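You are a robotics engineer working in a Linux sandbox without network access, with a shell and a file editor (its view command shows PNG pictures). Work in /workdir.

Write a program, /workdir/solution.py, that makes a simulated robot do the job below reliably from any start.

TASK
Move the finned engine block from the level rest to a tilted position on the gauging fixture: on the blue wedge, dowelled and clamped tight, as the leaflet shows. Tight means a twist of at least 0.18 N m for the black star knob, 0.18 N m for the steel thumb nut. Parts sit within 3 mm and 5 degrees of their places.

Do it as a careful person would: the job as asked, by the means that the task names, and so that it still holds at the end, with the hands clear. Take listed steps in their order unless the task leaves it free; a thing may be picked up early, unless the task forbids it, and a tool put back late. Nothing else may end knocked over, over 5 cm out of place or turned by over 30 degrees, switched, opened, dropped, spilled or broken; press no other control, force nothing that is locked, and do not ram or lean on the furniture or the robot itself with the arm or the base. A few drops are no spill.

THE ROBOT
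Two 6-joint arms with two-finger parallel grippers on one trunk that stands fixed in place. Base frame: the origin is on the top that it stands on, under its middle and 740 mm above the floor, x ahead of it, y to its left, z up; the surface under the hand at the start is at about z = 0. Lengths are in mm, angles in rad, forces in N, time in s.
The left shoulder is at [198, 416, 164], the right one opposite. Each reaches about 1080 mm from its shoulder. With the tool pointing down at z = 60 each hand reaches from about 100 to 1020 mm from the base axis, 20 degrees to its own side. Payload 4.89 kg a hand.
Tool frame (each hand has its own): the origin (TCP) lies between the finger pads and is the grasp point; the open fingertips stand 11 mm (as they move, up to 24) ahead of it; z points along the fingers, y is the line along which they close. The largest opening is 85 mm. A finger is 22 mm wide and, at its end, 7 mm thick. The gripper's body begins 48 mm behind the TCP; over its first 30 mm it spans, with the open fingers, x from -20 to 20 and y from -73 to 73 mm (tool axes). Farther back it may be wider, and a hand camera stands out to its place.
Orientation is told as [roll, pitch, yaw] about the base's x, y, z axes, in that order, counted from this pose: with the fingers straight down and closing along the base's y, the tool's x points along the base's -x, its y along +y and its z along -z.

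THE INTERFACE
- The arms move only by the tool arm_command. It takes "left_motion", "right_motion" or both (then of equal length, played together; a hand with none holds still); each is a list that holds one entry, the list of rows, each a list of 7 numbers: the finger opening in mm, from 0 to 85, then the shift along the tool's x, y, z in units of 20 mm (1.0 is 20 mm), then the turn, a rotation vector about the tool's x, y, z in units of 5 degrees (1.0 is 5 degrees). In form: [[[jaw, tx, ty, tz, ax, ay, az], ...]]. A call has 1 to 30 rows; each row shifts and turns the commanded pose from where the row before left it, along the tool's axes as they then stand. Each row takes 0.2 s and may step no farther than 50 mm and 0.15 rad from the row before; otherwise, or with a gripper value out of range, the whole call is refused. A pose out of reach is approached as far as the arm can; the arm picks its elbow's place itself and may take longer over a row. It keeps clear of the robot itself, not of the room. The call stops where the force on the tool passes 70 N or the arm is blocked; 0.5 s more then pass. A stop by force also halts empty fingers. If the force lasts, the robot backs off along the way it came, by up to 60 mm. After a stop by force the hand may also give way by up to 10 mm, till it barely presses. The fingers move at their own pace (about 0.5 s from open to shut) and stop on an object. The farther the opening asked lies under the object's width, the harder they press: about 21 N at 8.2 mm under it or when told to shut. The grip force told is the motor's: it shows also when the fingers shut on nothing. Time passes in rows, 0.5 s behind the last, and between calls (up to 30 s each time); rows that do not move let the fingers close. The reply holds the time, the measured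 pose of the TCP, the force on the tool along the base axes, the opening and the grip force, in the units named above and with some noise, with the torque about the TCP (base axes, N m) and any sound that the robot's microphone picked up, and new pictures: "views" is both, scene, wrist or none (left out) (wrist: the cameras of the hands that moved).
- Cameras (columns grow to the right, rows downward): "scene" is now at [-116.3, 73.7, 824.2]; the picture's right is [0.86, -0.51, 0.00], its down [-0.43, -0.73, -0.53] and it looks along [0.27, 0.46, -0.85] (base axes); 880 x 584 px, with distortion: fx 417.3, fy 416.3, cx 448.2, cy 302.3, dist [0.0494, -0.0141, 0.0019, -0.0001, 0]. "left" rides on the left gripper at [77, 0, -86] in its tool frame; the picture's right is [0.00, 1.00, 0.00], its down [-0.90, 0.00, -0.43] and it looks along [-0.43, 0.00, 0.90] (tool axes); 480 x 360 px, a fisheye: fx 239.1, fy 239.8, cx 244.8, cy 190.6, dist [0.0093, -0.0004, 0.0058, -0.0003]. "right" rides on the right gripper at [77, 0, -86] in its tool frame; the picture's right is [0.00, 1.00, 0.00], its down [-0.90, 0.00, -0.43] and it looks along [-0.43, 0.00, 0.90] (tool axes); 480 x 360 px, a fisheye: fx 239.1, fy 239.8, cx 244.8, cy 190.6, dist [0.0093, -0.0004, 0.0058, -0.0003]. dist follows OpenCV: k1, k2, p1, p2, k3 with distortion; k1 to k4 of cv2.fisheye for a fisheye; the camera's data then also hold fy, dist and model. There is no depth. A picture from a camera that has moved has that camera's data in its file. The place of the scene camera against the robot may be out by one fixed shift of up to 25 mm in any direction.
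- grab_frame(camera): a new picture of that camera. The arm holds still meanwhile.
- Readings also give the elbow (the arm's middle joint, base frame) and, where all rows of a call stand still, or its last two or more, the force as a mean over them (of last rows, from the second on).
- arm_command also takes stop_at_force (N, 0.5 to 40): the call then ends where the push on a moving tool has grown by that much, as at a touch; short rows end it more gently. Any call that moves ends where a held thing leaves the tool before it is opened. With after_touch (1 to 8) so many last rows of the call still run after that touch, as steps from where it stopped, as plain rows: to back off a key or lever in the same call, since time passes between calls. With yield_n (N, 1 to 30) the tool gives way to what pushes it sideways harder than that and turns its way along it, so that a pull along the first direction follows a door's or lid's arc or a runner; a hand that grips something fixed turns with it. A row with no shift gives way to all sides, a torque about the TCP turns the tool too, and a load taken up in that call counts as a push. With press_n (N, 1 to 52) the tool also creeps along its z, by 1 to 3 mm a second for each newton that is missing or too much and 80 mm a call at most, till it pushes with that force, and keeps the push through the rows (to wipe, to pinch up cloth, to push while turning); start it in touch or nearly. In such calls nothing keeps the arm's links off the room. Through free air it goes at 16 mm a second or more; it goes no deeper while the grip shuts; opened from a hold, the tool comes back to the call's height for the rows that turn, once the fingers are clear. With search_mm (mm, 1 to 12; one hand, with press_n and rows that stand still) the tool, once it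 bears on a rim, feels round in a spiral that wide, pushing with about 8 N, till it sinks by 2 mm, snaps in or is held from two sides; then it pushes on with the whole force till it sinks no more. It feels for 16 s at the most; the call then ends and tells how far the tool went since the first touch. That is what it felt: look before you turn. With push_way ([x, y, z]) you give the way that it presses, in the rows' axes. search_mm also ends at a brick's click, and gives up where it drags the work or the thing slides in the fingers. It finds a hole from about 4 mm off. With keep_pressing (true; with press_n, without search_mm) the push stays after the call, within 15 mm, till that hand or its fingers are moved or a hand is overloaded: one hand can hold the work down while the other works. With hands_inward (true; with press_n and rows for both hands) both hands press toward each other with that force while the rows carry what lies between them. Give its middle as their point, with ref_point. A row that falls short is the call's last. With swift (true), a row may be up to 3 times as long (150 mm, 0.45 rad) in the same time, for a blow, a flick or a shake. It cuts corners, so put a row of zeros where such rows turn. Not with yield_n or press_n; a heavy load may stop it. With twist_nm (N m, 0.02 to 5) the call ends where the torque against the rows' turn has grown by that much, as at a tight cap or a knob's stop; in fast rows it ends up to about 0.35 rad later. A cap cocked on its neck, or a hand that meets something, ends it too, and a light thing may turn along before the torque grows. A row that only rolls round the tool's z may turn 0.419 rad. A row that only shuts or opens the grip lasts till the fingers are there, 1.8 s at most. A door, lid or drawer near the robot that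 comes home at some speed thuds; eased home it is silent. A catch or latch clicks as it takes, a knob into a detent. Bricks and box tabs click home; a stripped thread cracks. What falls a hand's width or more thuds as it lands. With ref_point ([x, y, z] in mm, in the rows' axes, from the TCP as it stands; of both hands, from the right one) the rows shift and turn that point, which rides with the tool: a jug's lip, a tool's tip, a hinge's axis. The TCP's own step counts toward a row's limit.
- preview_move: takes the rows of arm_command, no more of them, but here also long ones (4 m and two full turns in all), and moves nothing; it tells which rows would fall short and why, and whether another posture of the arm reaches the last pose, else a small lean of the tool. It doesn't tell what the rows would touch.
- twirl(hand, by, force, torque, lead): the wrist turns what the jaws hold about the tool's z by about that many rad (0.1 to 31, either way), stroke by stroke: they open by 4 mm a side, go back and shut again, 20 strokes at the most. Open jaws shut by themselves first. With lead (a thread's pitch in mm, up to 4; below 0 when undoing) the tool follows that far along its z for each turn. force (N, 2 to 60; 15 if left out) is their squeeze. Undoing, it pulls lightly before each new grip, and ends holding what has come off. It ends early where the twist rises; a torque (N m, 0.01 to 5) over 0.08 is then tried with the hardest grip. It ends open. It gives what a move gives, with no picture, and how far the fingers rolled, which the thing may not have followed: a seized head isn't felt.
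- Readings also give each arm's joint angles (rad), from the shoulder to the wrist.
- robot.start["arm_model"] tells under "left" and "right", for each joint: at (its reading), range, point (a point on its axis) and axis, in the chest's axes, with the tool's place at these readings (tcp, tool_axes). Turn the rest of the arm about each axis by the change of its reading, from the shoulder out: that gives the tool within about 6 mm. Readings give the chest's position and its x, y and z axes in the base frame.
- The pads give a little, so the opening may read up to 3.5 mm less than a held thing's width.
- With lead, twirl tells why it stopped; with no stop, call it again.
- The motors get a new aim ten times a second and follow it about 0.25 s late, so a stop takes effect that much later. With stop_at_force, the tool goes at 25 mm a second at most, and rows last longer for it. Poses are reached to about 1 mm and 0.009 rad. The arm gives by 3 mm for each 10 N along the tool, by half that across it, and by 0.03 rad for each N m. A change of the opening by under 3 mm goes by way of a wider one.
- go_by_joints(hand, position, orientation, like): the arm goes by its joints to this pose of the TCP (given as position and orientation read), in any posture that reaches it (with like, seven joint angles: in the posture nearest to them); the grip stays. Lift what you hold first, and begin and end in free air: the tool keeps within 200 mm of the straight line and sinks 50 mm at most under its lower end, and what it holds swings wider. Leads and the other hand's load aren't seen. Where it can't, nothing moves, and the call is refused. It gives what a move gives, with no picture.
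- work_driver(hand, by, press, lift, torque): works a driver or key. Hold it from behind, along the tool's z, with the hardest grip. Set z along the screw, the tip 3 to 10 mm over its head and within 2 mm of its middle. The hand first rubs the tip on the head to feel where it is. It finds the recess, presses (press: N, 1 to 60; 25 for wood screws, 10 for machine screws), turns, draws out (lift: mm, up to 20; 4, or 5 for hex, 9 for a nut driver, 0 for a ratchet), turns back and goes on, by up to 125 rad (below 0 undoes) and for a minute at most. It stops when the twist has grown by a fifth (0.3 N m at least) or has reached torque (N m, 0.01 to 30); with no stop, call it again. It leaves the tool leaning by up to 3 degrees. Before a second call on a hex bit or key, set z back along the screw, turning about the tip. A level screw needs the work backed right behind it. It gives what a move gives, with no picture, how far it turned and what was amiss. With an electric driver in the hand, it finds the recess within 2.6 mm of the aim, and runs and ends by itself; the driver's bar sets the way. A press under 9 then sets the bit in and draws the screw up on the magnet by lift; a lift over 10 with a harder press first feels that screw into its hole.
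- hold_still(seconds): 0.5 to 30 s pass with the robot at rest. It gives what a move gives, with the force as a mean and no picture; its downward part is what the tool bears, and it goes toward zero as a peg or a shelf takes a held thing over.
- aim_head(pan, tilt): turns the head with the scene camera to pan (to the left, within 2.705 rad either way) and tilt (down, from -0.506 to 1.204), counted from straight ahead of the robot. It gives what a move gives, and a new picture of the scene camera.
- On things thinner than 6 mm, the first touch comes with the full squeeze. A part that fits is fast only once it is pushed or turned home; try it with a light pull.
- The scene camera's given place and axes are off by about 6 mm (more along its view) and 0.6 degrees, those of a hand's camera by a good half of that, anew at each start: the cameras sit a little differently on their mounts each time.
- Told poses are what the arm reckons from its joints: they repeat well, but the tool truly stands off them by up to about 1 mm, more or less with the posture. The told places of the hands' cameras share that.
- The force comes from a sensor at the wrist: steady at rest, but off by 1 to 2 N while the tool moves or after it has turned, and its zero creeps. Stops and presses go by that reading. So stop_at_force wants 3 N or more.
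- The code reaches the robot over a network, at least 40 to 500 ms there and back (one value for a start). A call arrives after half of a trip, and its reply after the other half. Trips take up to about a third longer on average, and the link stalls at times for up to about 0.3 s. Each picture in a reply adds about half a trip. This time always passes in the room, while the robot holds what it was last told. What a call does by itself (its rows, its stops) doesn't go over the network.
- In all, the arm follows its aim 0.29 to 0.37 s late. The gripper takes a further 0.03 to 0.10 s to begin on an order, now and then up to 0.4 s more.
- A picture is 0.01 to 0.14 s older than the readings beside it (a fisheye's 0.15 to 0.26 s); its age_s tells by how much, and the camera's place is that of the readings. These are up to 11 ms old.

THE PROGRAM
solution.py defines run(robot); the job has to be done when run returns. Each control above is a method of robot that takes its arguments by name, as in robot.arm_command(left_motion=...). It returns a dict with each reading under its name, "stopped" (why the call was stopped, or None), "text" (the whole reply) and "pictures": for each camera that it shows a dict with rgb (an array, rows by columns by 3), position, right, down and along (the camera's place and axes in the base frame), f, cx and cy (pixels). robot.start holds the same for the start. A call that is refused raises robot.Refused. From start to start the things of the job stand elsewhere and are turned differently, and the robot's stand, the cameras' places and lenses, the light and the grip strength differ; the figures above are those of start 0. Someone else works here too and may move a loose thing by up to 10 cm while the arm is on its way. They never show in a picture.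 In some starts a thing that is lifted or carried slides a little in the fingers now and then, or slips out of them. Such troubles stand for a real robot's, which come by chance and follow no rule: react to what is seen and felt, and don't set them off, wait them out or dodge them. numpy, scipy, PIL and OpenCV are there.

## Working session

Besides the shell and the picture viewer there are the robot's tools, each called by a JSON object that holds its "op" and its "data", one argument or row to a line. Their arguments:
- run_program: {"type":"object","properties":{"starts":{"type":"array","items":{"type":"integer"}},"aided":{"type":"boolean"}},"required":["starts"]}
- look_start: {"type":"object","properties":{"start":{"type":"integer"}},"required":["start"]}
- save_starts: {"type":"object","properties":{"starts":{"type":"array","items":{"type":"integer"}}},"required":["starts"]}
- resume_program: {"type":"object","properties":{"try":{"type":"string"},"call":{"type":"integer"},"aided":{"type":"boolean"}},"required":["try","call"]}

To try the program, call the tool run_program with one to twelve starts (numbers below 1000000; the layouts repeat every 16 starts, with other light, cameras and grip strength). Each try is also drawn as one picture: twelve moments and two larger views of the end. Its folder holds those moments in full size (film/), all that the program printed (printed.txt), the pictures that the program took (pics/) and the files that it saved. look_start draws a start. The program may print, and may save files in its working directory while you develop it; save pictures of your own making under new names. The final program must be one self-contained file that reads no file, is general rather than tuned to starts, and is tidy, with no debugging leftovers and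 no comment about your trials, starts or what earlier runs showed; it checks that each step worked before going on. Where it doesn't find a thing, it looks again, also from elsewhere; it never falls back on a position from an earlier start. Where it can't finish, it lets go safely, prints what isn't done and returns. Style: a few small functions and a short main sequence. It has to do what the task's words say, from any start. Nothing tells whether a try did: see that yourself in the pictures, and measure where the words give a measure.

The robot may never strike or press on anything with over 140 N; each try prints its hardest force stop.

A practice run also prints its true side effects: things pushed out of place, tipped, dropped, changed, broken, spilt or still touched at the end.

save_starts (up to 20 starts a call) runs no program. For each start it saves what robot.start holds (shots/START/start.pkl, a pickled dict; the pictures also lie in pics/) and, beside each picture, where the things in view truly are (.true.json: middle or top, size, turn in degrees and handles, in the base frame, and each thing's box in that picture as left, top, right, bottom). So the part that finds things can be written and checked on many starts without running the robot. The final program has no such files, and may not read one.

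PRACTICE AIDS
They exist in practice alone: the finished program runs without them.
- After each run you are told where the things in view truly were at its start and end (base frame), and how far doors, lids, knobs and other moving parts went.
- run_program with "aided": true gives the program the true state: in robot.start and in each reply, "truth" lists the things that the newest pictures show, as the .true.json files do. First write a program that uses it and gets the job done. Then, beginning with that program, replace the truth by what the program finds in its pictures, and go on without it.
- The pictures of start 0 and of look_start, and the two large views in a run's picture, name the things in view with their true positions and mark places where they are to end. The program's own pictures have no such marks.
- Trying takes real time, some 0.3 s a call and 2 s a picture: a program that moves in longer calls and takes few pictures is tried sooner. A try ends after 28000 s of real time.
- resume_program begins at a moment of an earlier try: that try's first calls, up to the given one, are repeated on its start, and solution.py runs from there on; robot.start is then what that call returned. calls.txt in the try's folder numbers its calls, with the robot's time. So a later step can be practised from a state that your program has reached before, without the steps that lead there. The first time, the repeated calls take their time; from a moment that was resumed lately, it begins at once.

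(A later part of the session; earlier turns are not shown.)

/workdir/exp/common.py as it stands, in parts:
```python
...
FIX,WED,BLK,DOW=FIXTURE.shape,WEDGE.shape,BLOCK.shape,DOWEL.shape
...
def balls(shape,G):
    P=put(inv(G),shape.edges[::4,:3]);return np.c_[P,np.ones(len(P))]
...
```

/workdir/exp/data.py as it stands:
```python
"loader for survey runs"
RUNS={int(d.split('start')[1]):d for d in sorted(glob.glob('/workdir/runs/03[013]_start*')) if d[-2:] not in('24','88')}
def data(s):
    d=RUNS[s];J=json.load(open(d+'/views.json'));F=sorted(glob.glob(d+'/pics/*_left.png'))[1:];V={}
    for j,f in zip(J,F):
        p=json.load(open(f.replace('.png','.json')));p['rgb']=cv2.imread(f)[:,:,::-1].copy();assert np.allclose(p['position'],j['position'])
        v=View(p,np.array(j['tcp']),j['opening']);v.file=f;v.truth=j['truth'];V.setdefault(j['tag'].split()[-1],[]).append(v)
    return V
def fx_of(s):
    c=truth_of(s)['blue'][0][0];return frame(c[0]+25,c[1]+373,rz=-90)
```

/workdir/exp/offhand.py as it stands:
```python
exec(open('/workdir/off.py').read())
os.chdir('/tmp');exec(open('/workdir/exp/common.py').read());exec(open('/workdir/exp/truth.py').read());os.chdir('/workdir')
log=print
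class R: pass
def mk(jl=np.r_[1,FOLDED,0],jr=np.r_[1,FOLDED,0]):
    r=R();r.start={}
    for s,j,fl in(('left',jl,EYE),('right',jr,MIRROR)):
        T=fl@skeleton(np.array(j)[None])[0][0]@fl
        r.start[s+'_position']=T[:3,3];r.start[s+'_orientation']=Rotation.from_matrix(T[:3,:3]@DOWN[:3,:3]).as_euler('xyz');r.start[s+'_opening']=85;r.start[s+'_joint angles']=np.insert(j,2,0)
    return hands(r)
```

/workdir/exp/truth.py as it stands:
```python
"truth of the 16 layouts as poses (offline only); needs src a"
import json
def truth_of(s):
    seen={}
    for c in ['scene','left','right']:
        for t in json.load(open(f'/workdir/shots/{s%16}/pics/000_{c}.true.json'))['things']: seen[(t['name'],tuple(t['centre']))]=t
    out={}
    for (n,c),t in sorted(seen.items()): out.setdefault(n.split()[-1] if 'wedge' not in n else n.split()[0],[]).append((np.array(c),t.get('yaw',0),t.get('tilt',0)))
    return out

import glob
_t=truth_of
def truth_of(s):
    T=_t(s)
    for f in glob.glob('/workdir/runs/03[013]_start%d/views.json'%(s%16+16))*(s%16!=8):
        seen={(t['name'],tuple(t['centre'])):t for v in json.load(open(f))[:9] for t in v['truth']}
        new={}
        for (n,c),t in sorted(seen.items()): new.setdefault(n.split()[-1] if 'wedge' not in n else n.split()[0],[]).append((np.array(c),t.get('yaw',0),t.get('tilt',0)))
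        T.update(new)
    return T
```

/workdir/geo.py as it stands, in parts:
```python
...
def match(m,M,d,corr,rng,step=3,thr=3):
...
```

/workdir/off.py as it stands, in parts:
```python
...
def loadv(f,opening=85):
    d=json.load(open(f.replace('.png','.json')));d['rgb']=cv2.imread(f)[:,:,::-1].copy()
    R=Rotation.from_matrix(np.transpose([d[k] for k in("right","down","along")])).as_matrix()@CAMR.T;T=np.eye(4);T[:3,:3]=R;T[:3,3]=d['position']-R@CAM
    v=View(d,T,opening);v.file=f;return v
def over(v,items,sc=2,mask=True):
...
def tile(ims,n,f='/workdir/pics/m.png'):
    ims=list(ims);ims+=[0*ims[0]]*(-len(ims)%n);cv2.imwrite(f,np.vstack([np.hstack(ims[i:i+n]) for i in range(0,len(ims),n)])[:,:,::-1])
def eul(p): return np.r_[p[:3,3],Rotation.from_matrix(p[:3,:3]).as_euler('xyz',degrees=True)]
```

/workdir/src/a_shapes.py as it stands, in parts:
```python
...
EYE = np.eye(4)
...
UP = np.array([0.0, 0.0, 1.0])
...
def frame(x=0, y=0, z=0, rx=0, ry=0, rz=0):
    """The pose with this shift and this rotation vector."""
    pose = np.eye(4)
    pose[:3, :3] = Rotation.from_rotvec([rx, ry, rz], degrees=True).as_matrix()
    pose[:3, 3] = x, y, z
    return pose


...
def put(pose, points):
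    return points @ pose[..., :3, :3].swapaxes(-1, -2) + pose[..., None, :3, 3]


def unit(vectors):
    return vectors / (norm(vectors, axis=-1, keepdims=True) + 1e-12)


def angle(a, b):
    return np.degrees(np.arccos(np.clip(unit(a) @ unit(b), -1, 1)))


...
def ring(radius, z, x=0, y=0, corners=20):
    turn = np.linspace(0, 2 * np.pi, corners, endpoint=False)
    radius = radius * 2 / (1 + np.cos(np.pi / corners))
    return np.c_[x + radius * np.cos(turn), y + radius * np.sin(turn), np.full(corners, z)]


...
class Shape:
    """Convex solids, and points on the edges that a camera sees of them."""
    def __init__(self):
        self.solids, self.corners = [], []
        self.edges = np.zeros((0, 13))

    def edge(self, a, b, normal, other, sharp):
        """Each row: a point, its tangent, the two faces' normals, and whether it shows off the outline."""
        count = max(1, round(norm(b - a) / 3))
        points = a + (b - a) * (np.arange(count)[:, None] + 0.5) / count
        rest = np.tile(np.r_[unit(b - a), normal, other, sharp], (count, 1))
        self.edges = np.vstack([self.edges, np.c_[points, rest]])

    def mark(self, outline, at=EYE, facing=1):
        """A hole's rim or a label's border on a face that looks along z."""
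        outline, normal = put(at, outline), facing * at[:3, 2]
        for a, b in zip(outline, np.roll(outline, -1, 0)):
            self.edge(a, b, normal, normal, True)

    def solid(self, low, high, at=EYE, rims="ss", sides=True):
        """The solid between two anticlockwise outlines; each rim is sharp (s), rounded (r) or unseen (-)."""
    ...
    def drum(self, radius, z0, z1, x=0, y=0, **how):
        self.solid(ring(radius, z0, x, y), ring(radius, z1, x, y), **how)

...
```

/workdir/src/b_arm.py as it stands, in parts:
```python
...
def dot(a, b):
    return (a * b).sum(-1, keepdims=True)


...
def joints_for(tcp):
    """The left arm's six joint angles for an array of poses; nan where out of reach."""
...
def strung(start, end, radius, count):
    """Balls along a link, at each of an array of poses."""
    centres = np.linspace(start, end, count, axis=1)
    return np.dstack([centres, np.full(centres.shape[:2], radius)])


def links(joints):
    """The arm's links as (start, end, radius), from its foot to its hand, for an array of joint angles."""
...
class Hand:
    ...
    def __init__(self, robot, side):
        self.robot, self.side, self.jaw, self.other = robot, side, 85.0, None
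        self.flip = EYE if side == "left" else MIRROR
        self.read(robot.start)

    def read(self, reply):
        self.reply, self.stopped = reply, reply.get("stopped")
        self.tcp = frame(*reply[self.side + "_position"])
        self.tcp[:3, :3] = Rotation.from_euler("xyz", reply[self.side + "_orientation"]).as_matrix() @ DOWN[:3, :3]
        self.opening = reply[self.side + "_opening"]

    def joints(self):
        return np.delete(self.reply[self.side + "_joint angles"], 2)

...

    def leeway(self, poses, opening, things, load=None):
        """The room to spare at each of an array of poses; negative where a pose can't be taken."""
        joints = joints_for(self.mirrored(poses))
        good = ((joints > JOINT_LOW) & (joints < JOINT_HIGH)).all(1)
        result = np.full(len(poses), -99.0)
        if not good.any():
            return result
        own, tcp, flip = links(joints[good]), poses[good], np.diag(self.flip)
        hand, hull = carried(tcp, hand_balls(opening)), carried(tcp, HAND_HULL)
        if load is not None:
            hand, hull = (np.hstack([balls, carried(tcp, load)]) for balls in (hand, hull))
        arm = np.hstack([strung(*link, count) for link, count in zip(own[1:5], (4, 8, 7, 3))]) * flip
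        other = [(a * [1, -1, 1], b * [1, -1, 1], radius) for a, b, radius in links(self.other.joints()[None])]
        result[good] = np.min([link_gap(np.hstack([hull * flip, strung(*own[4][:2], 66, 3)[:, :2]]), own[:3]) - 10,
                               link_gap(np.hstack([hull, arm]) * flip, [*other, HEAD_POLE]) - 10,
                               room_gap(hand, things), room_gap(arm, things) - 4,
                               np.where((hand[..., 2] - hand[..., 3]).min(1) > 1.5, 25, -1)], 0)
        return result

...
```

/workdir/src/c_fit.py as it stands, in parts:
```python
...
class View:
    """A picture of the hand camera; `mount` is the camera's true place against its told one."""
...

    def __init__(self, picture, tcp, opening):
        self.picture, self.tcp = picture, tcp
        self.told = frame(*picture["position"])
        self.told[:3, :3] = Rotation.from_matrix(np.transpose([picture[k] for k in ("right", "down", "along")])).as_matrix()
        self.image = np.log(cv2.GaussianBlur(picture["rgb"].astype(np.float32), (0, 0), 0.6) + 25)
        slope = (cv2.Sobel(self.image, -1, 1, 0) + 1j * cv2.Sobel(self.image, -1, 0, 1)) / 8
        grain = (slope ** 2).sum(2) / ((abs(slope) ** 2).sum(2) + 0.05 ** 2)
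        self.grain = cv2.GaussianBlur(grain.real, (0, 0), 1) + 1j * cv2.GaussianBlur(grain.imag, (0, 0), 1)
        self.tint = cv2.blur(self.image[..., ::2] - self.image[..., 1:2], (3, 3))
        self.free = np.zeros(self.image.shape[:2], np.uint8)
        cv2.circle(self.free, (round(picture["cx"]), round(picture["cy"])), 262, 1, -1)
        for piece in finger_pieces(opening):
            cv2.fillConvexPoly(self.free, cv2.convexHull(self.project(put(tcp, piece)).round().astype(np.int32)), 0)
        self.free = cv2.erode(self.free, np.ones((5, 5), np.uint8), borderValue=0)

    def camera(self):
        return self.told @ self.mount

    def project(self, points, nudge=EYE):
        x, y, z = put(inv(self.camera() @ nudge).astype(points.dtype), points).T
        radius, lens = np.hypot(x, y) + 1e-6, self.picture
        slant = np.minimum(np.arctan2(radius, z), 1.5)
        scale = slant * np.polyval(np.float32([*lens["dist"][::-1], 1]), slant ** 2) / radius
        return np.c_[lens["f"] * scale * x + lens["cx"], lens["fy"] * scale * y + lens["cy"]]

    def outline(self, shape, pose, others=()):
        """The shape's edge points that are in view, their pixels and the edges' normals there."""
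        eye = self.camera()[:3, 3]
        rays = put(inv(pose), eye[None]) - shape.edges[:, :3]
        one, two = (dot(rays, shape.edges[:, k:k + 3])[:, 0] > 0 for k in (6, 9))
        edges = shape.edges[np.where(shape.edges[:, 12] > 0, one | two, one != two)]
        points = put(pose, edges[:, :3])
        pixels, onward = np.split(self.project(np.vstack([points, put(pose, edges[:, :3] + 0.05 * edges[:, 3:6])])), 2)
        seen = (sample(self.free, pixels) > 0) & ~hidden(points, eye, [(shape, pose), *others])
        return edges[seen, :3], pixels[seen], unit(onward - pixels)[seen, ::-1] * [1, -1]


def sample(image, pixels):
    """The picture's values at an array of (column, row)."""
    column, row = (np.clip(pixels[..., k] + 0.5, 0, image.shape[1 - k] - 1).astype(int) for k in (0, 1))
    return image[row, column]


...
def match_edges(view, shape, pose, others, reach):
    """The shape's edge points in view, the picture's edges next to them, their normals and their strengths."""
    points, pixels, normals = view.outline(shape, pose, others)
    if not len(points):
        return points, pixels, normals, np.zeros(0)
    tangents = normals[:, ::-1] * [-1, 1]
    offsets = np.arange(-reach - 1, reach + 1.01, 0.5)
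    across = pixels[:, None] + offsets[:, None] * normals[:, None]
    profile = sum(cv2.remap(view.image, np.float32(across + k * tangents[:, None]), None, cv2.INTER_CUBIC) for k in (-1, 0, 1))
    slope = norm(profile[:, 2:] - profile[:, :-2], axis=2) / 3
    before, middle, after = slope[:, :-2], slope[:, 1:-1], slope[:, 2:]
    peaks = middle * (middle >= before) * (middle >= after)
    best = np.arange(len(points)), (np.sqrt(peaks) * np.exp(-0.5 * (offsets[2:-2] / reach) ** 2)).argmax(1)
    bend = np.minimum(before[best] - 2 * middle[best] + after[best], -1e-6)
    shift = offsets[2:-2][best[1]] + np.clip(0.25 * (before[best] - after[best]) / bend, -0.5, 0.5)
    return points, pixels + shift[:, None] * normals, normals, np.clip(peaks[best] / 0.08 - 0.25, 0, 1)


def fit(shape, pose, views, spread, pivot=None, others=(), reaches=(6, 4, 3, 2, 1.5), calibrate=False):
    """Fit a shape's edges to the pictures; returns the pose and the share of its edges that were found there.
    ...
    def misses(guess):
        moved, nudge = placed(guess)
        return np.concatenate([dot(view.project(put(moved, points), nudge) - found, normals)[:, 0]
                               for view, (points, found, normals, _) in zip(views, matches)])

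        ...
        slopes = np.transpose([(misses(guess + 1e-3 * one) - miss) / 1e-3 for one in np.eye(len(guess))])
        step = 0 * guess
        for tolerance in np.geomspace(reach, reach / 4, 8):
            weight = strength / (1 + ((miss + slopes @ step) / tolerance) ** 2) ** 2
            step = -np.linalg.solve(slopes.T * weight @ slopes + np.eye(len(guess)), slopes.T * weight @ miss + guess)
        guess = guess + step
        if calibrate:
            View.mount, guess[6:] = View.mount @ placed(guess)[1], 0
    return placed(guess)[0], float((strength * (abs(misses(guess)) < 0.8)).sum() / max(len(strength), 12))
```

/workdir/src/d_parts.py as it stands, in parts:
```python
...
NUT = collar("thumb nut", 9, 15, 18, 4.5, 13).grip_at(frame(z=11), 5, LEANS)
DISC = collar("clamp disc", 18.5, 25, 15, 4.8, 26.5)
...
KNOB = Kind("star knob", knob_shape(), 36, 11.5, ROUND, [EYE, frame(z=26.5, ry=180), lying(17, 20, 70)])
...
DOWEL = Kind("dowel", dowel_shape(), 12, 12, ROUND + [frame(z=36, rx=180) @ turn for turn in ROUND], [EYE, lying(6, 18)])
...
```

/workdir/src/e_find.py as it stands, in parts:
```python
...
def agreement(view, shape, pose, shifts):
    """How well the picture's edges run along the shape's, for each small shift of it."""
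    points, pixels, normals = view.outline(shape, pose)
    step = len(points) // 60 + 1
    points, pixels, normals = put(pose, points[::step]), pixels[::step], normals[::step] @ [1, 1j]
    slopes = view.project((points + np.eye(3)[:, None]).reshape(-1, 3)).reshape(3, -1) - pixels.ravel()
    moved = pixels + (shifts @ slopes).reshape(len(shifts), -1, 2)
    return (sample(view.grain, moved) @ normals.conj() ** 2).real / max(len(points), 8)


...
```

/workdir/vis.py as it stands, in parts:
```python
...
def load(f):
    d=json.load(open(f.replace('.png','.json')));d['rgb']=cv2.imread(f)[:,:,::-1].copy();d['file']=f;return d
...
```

View /workdir/pics/m.png

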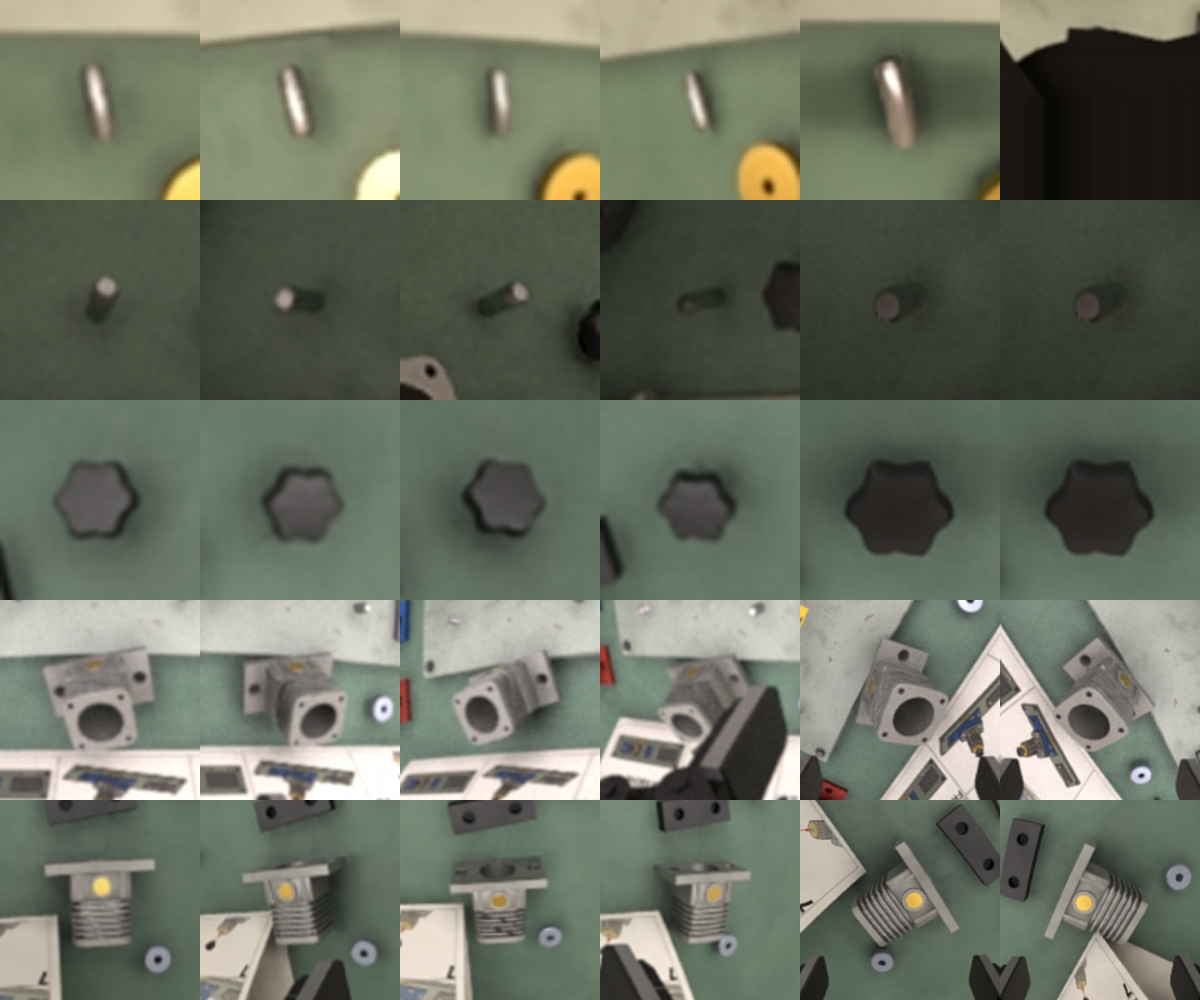

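```bash
cd /workdir; python3 - <<'E'
s=open('/workdir/src/a_shapes.py').read()
s=s.replace("np.zeros((0, 13))","np.zeros((0, 14))")
s=s.replace('''        """Each row: a point, its tangent, the two faces' normals, and whether it shows off the outline."""''','''        """Each row: a point, its tangent, the two faces' normals, whether it shows off the outline, and its weight."""''')
s=s.replace("np.r_[unit(b - a), normal, other, sharp]","np.r_[unit(b - a), normal, other, sharp, norm(b - a) / count / 3]")
open('/workdir/src/a_shapes.py','w').write(s)
s=open('/workdir/src/c_fit.py').read()
s=s.replace("return edges[seen, :3], pixels[seen], unit(onward - pixels)[seen, ::-1] * [1, -1]","return edges[seen, :3], pixels[seen], unit(onward - pixels)[seen, ::-1] * [1, -1], edges[seen, 13]")
s=s.replace("their pixels and the edges' normals there.","their pixels, the edges' normals there, and their weights.")
s=s.replace("points, pixels, normals = view.outline(shape, pose, others)","points, pixels, normals, weights = view.outline(shape, pose, others)").replace("return points, pixels, normals, np.zeros(0)","return points, pixels, normals, weights, weights")
s=s.replace("np.clip(peaks[best] / 0.08 - 0.25, 0, 1)","weights * np.clip(peaks[best] / 0.07 - 0.25, 0, 1), weights").replace("their normals and their strengths.","their normals, strengths and weights.")
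s=s.replace("(points, found, normals, _) in","(points, found, normals, *_) in")
s=s.replace("float((strength * (abs(misses(guess)) < 0.8)).sum() / max(len(strength), 12))","strength @ (abs(misses(guess)) < 0.8) / max(sum(match[4].sum() for match in matches), 8)")
s=s.replace("def __init__(self, picture, tcp, opening):","def __init__(self, picture, tcp, opening, arms):")
s=s.replace('''        self.free = cv2.erode(''','''        for *centre, radius in arms:
            ray = np.array(centre) - self.told[:3, 3]
            if angle(ray, self.told[:3, 2]) < 75 and norm(ray) > 1.2 * radius:
                pixel = self.project(np.array([centre]))[0].round().astype(int)
                cv2.circle(self.free, pixel, int(1.1 * picture["f"] * np.arcsin(radius / norm(ray))), 0, -1)
        self.free = cv2.erode(''')
open('/workdir/src/c_fit.py','w').write(s)
s=open('/workdir/src/e_find.py').read()
s=s.replace('''    points, pixels, normals = view.outline(shape, pose)
    step = len(points) // 60 + 1
    points, pixels, normals = put(pose, points[::step]), pixels[::step], normals[::step] @ [1, 1j]
''','''    outline = view.outline(shape, pose)
    points, pixels, normals, weights = (column[::len(outline[0]) // 80 + 1] for column in outline)
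    points = put(pose, points)
''').replace("(sample(view.grain, moved) @ normals.conj() ** 2).real / max(len(points), 8)","(sample(view.grain, moved) @ (weights * (normals @ [1, -1j]) ** 2)).real / max(weights.sum(), 8)")
open('/workdir/src/e_find.py','w').write(s)
s=open('/workdir/src/b_arm.py').read()
s=s.replace('''    def leeway(self''','''    def balls(self):
        """Balls that fill the arm as it stands, from its foot to its forearm."""
        return np.vstack([strung(*link, 8)[0] for link in links(self.joints()[None])[:4]]) * np.diag(self.flip)

    def leeway(self''')
open('/workdir/src/b_arm.py','w').write(s)
s=open('/workdir/exp/data.py').read()
s=s.replace("v=View(p,np.array(j['tcp']),j['opening'])","hh=mk(joints_for(np.array(j['tcp'])));v=View(p,np.array(j['tcp']),j['opening'],np.vstack([a.balls() for a in hh]))")
open('/workdir/exp/data.py','w').write(s)
s=open('/workdir/off.py').read()
s=s.replace("v=View(d,T,opening)","v=View(d,T,opening,[])")
open('/workdir/off.py','w').write(s)
E
cat > /tmp/t.py <<'E'
import os;os.environ['SRC']='abcde'
exec(open('/workdir/exp/offhand.py').read());exec(open('/workdir/exp/data.py').read())
import pickle;M={};ims=[]
def zoom(v,shape,p,r=45,n=300):
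    c=v.project(put(p,shape.edges[:,:3].mean(0)[None]))[0].round();im=cv2.resize(cv2.getRectSubPix(v.picture['rgb'],(2*r+1,2*r+1),tuple(c)),(n,n),interpolation=cv2.INTER_CUBIC)
    im=np.uint8(255*(im/im.max())**.7)
    for q in v.outline(shape,p)[1]: cv2.circle(im,tuple(((q-c+r+.5)*n/(2*r+1)-.5).round().astype(int)),1,(255,0,255),-1)
    return im
for s in RUNS:
    V=data(s);f=fx_of(s);T=truth_of(s);c,y,t=T['block'][0];bl=frame(*c,rz=y)@frame(z=-39);View.mount=EYE
    p,sh=fit(FIX,f,V['fixture']+V['survey'],(5,5,.5,.1,.1,1),others=[(BLK,bl)],reaches=(8,6,4,3,2,1.5,1.5),calibrate=True);M[s]=(View.mount,p);o='%d %.2f'%(s,sh)+str((p-f)[:2,3].round(1))
    for kind,key in((NUT,'nut'),(DISC,'disc'),(KNOB,'knob'),(DOWEL,'dowel')):
        v=V[key][0];c,y,t=min(T[key],key=lambda t:norm(t[0]-v.tcp[:3,3]))
        if t>45: continue
        q,sh=fit(kind.shape,frame(*c[:2],rz=y),[v],(3,3,.3,.2,.2,15));o+=' | %s %.2f %s %.0f'%(key,sh,(q[:2,3]-c[:2]).round(1),(eul(q)[5]-y+180)%360-180)
        if s in(16,18,27,22): ims.append(zoom(v,kind.shape,q,30 if kind is DOWEL else 45))
    print(o)
pickle.dump(M,open('/workdir/exp/mounts.pkl','wb'));tile(ims,4)
E
python3 /tmp/t.py
```

```text
16 0.71[-0.2 -1.4] | nut 0.71 [-2.3 -1. ] 2 | disc 0.69 [-0.9 -0.8] 1 | knob 0.40 [-2.2 -2.9] -8 | dowel 0.56 [-1.  -0.9] 0
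17 0.75[ 1.2 -0.2] | nut 0.47 [ 0.2 -1.5] -1 | disc 0.80 [ 1.6 -0.3] -3 | knob 0.33 [-0.8 -3.1] -2 | dowel 0.66 [ 1. -1.] -2
18 0.78[ 0.5 -0.8] | nut 0.52 [-0.3 -1.7] -1 | disc 0.57 [-0.  -0.5] -2 | knob 0.31 [0.4 0.1] -2 | dowel 0.75 [ 1.5 -1.3] -5
19 0.77[ 1.1 -1.3] | nut 0.46 [ 0.5 -1.3] 1 | disc 0.62 [ 0.6 -1.6] 3 | knob 0.37 [0.6 1. ] 1 | dowel 0.82 [ 1.3 -1.4] 2
20 0.79[0.3 1.1] | nut 0.66 [-1.   0.5] 1 | disc 0.57 [-0.9  1.2] 1 | knob 0.42 [-1.5 -0.2] -11 | dowel 0.91 [0.7 0.8] -2
22 0.80[ 1.2 -0.3] | nut 0.71 [ 0.4 -0.4] -2 | disc 0.57 [ 1.1 -0.9] -3 | knob 0.37 [-0.7 -2.6] -5 | dowel 0.87 [ 1.2 -0.1] 1
26 0.76[ 1.3 -1. ] | nut 0.43 [ 0.4 -0.6] 3 | disc 0.80 [ 1.3 -2.2] -5 | knob 0.31 [-1.6  0.7] -11 | dowel 0.82 [ 1.7 -1.5] -0
27 0.69[-0.8  0.4] | nut 0.70 [-1.9  0.7] -3 | disc 0.60 [ 0.5 -0. ] 3 | knob 0.30 [0.3 3. ] -0 | dowel 0.70 [0.5 0.6] 0
28 0.76[1.1 0.9] | nut 0.45 [-1.   1.5] -0 | disc 0.69 [1.4 1.7] -5 | knob 0.28 [1.1 1.5] 8 | dowel 0.89 [1.4 1.2] -0
31 0.79[ 0.2 -1.6] | nut 0.65 [ 0.1 -1.3] -4 | disc 0.52 [-1.1 -0.8] -1 | knob 0.30 [-0.8 -2.9] -7 | dowel 0.75 [ 0.4 -1.2] 1
21 0.73[-1.6 -0.2] | nut 0.29 [-0.1 -0.8] 1 | disc 0.56 [-2.   0.2] 0 | knob 0.31 [-1.7 -1.3] 2 | dowel 0.90 [-1.5 -0.7] -1
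```

View /workdir/pics/m.png

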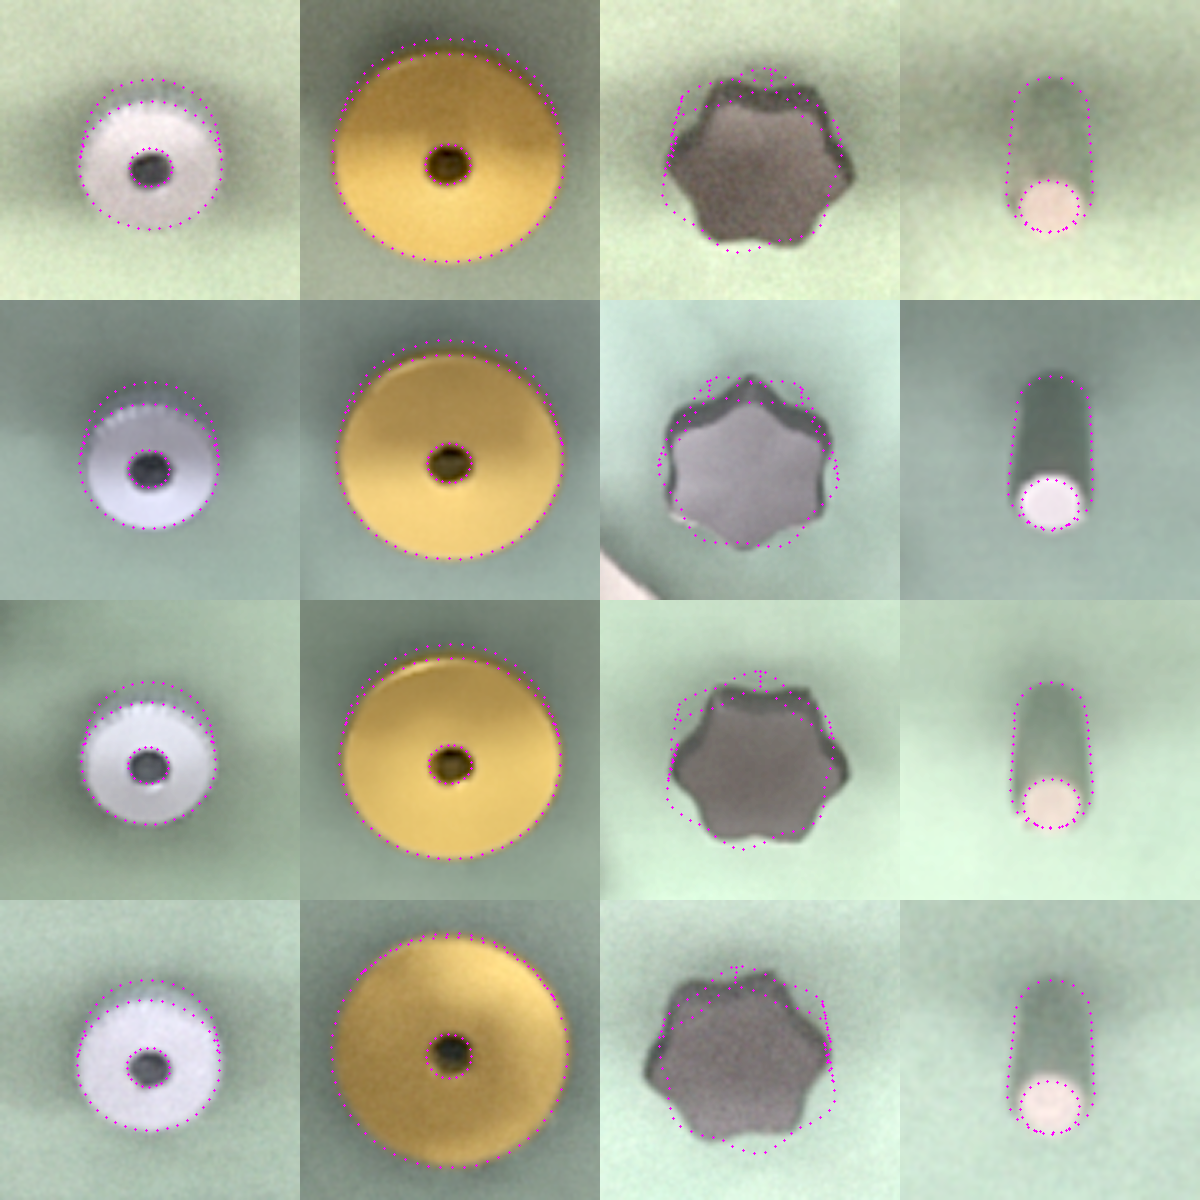

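```bash
cd /workdir; cat > /tmp/t.py <<'E'
import os;os.environ['SRC']='abcde'
exec(open('/workdir/exp/offhand.py').read());exec(open('/workdir/exp/data.py').read())
import pickle;M=pickle.load(open('/workdir/exp/mounts.pkl','rb'))
D={s:data(s) for s in RUNS}
def col(boss):
    def f(R,Rt,lo,top,hole):
        s=Shape();s.drum(boss,0,lo,rims='s-');s.solid(ring(R,lo),ring(Rt,top));s.mark(ring(hole,top));return s
    return f
def knob(tip,mid,val,lo,top,k):
    s=Shape();r=np.tile([tip,mid,val,mid],6);star=ring(1,0,corners=24)*r[:,None];s.drum(11,0,lo,rims='s-');s.solid(star+lo*UP,star*k/20+top*UP);return s
def dow(R,rt,t,top):
    s=Shape();s.drum(R,t,top-t,rims='rr');s.solid(ring(R,top-t),ring(rt,top),rims='-s');s.solid(ring(rt,0),ring(R,t),rims='s-');return s
J={'nut':(col(9),[14.6,14.6,5,17.5,4.5]),'disc':(col(18.5),[25,24.8,5,15,4.8]),'knob':(knob,[19.5,17.5,16.3,14,26.5,20]),'dowel':(dow,[6,4.3,4,36])}
for key in sys.argv[1:]:
    f,x=J[key];x=np.array(x,float);cases=[]
    for s in RUNS:
        T=truth_of(s);c,y,t=min(T[key],key=lambda t:norm(t[0]-D[s][key][0].tcp[:3,3]))
        if t>45: continue
        View.mount=M[s][0];A=[v for k in D[s] for v in D[s][k] if sample(v.free,v.project(c+ring(28,0))).all()];A=sorted(A,key=lambda v:norm(v.camera()[:3,3]-c))[:3]
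        cases.append((s,A,frame(*c[:2]+(M[s][1]-fx_of(s))[:2,3],rz=y+30)))
    def ev(x):
        sh=f(*x);tot=[];E=[]
        for s,A,p in cases:
            View.mount=M[s][0];q,_=fit(sh,p,A,(3,3,.1,.1,.1,15),reaches=(3,2));E.append((q-p)[:2,3]);a=w=0
            for v in A:
                P,F,N,S,W=match_edges(v,sh,q,(),2);m=dot(v.project(put(q,P))-F,N)[:,0];a+=S@np.exp(-m**2/.5);w+=S.sum()
            tot.append(a/w)
        return np.mean(tot),np.mean(E,0),np.std(E,0)
    b=ev(x);print(key,x,*b)
    for step in(.8,.4,.4,.2):
        for i in range(len(x)):
            for sg in(1,-1):
                y=x.copy();y[i]+=sg*step*(2.5 if (key,i) in(('nut',2),('disc',2),('knob',3),('dowel',2)) else 1);r=ev(y)
                if r[0]>b[0]: b,x=r,y;break
        print(key,x,*b,flush=True)
E
(OMP_NUM_THREADS=1 python3 /tmp/t.py nut knob > /tmp/o0 & OMP_NUM_THREADS=1 python3 /tmp/t.py disc dowel > /tmp/o1; wait); cat /tmp/o0 /tmp/o1
```

```text
nut [14.6 14.6  5.  17.5  4.5] 0.4666863178515685 [-0.33 -0.02] [0.43 0.39]
nut [15.4 13.8  7.  18.3  3.7] 0.5504974523627464 [-0.14  0.06] [0.48 0.39]
nut [15.  13.8  8.  18.7  3.7] 0.59769055223678 [-0.32  0.05] [0.36 0.41]
nut [15.  13.8  8.  18.7  3.7] 0.59769055223678 [-0.32  0.05] [0.36 0.41]
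nut [15.  13.8  8.  18.7  3.7] 0.59769055223678 [-0.32  0.05] [0.36 0.41]
knob [19.5 17.5 16.3 14.  26.5 20. ] 0.47862252460979493 [-0.12  0.08] [0.54 0.59]
knob [20.3 17.5 16.3 14.  27.3 20. ] 0.48149025958344754 [0.48 0.01] [0.51 0.58]
knob [19.9 17.5 16.3 15.  27.7 20. ] 0.5016101535793938 [0.15 0.05] [0.48 0.5 ]
knob [19.9 17.9 16.3 15.  28.1 20. ] 0.5153251917456838 [0.29 0.08] [0.51 0.52]
knob [19.9 17.9 16.5 15.5 28.3 20. ] 0.5208228911464571 [0.25 0.08] [0.5  0.52]
disc [25.  24.8  5.  15.   4.8] 0.5668840579831239 [-0.12  0.14] [0.41 0.44]
disc [24.2 24.8  7.  15.   4. ] 0.6710018410422376 [-0.07  0.13] [0.5  0.34]
disc [24.6 24.8  7.  14.6  4. ] 0.6765136334795451 [-0.05  0.29] [0.51 0.33]
disc [24.6 24.8  7.  14.6  4. ] 0.6765136334795451 [-0.05  0.29] [0.51 0.33]
disc [24.6 24.8  6.5 14.8  4.2] 0.6768687278511727 [-0.08  0.27] [0.48 0.33]
dowel [ 6.   4.3  4.  36. ] 0.6636545781627041 [-0.19  0.03] [0.48 0.35]
dowel [ 6.   4.3  4.  36.8] 0.6802001166453927 [-0.26  0.02] [0.5  0.33]
dowel [ 5.6  4.3  3.  36.4] 0.7142673790560811 [-0.22  0.14] [0.49 0.36]
dowel [ 5.6  4.3  3.  36.4] 0.7142673790560811 [-0.22  0.14] [0.49 0.36]
dowel [ 5.8  4.3  3.5 36.6] 0.7236976517430939 [-0.25  0.13] [0.5  0.36]
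```

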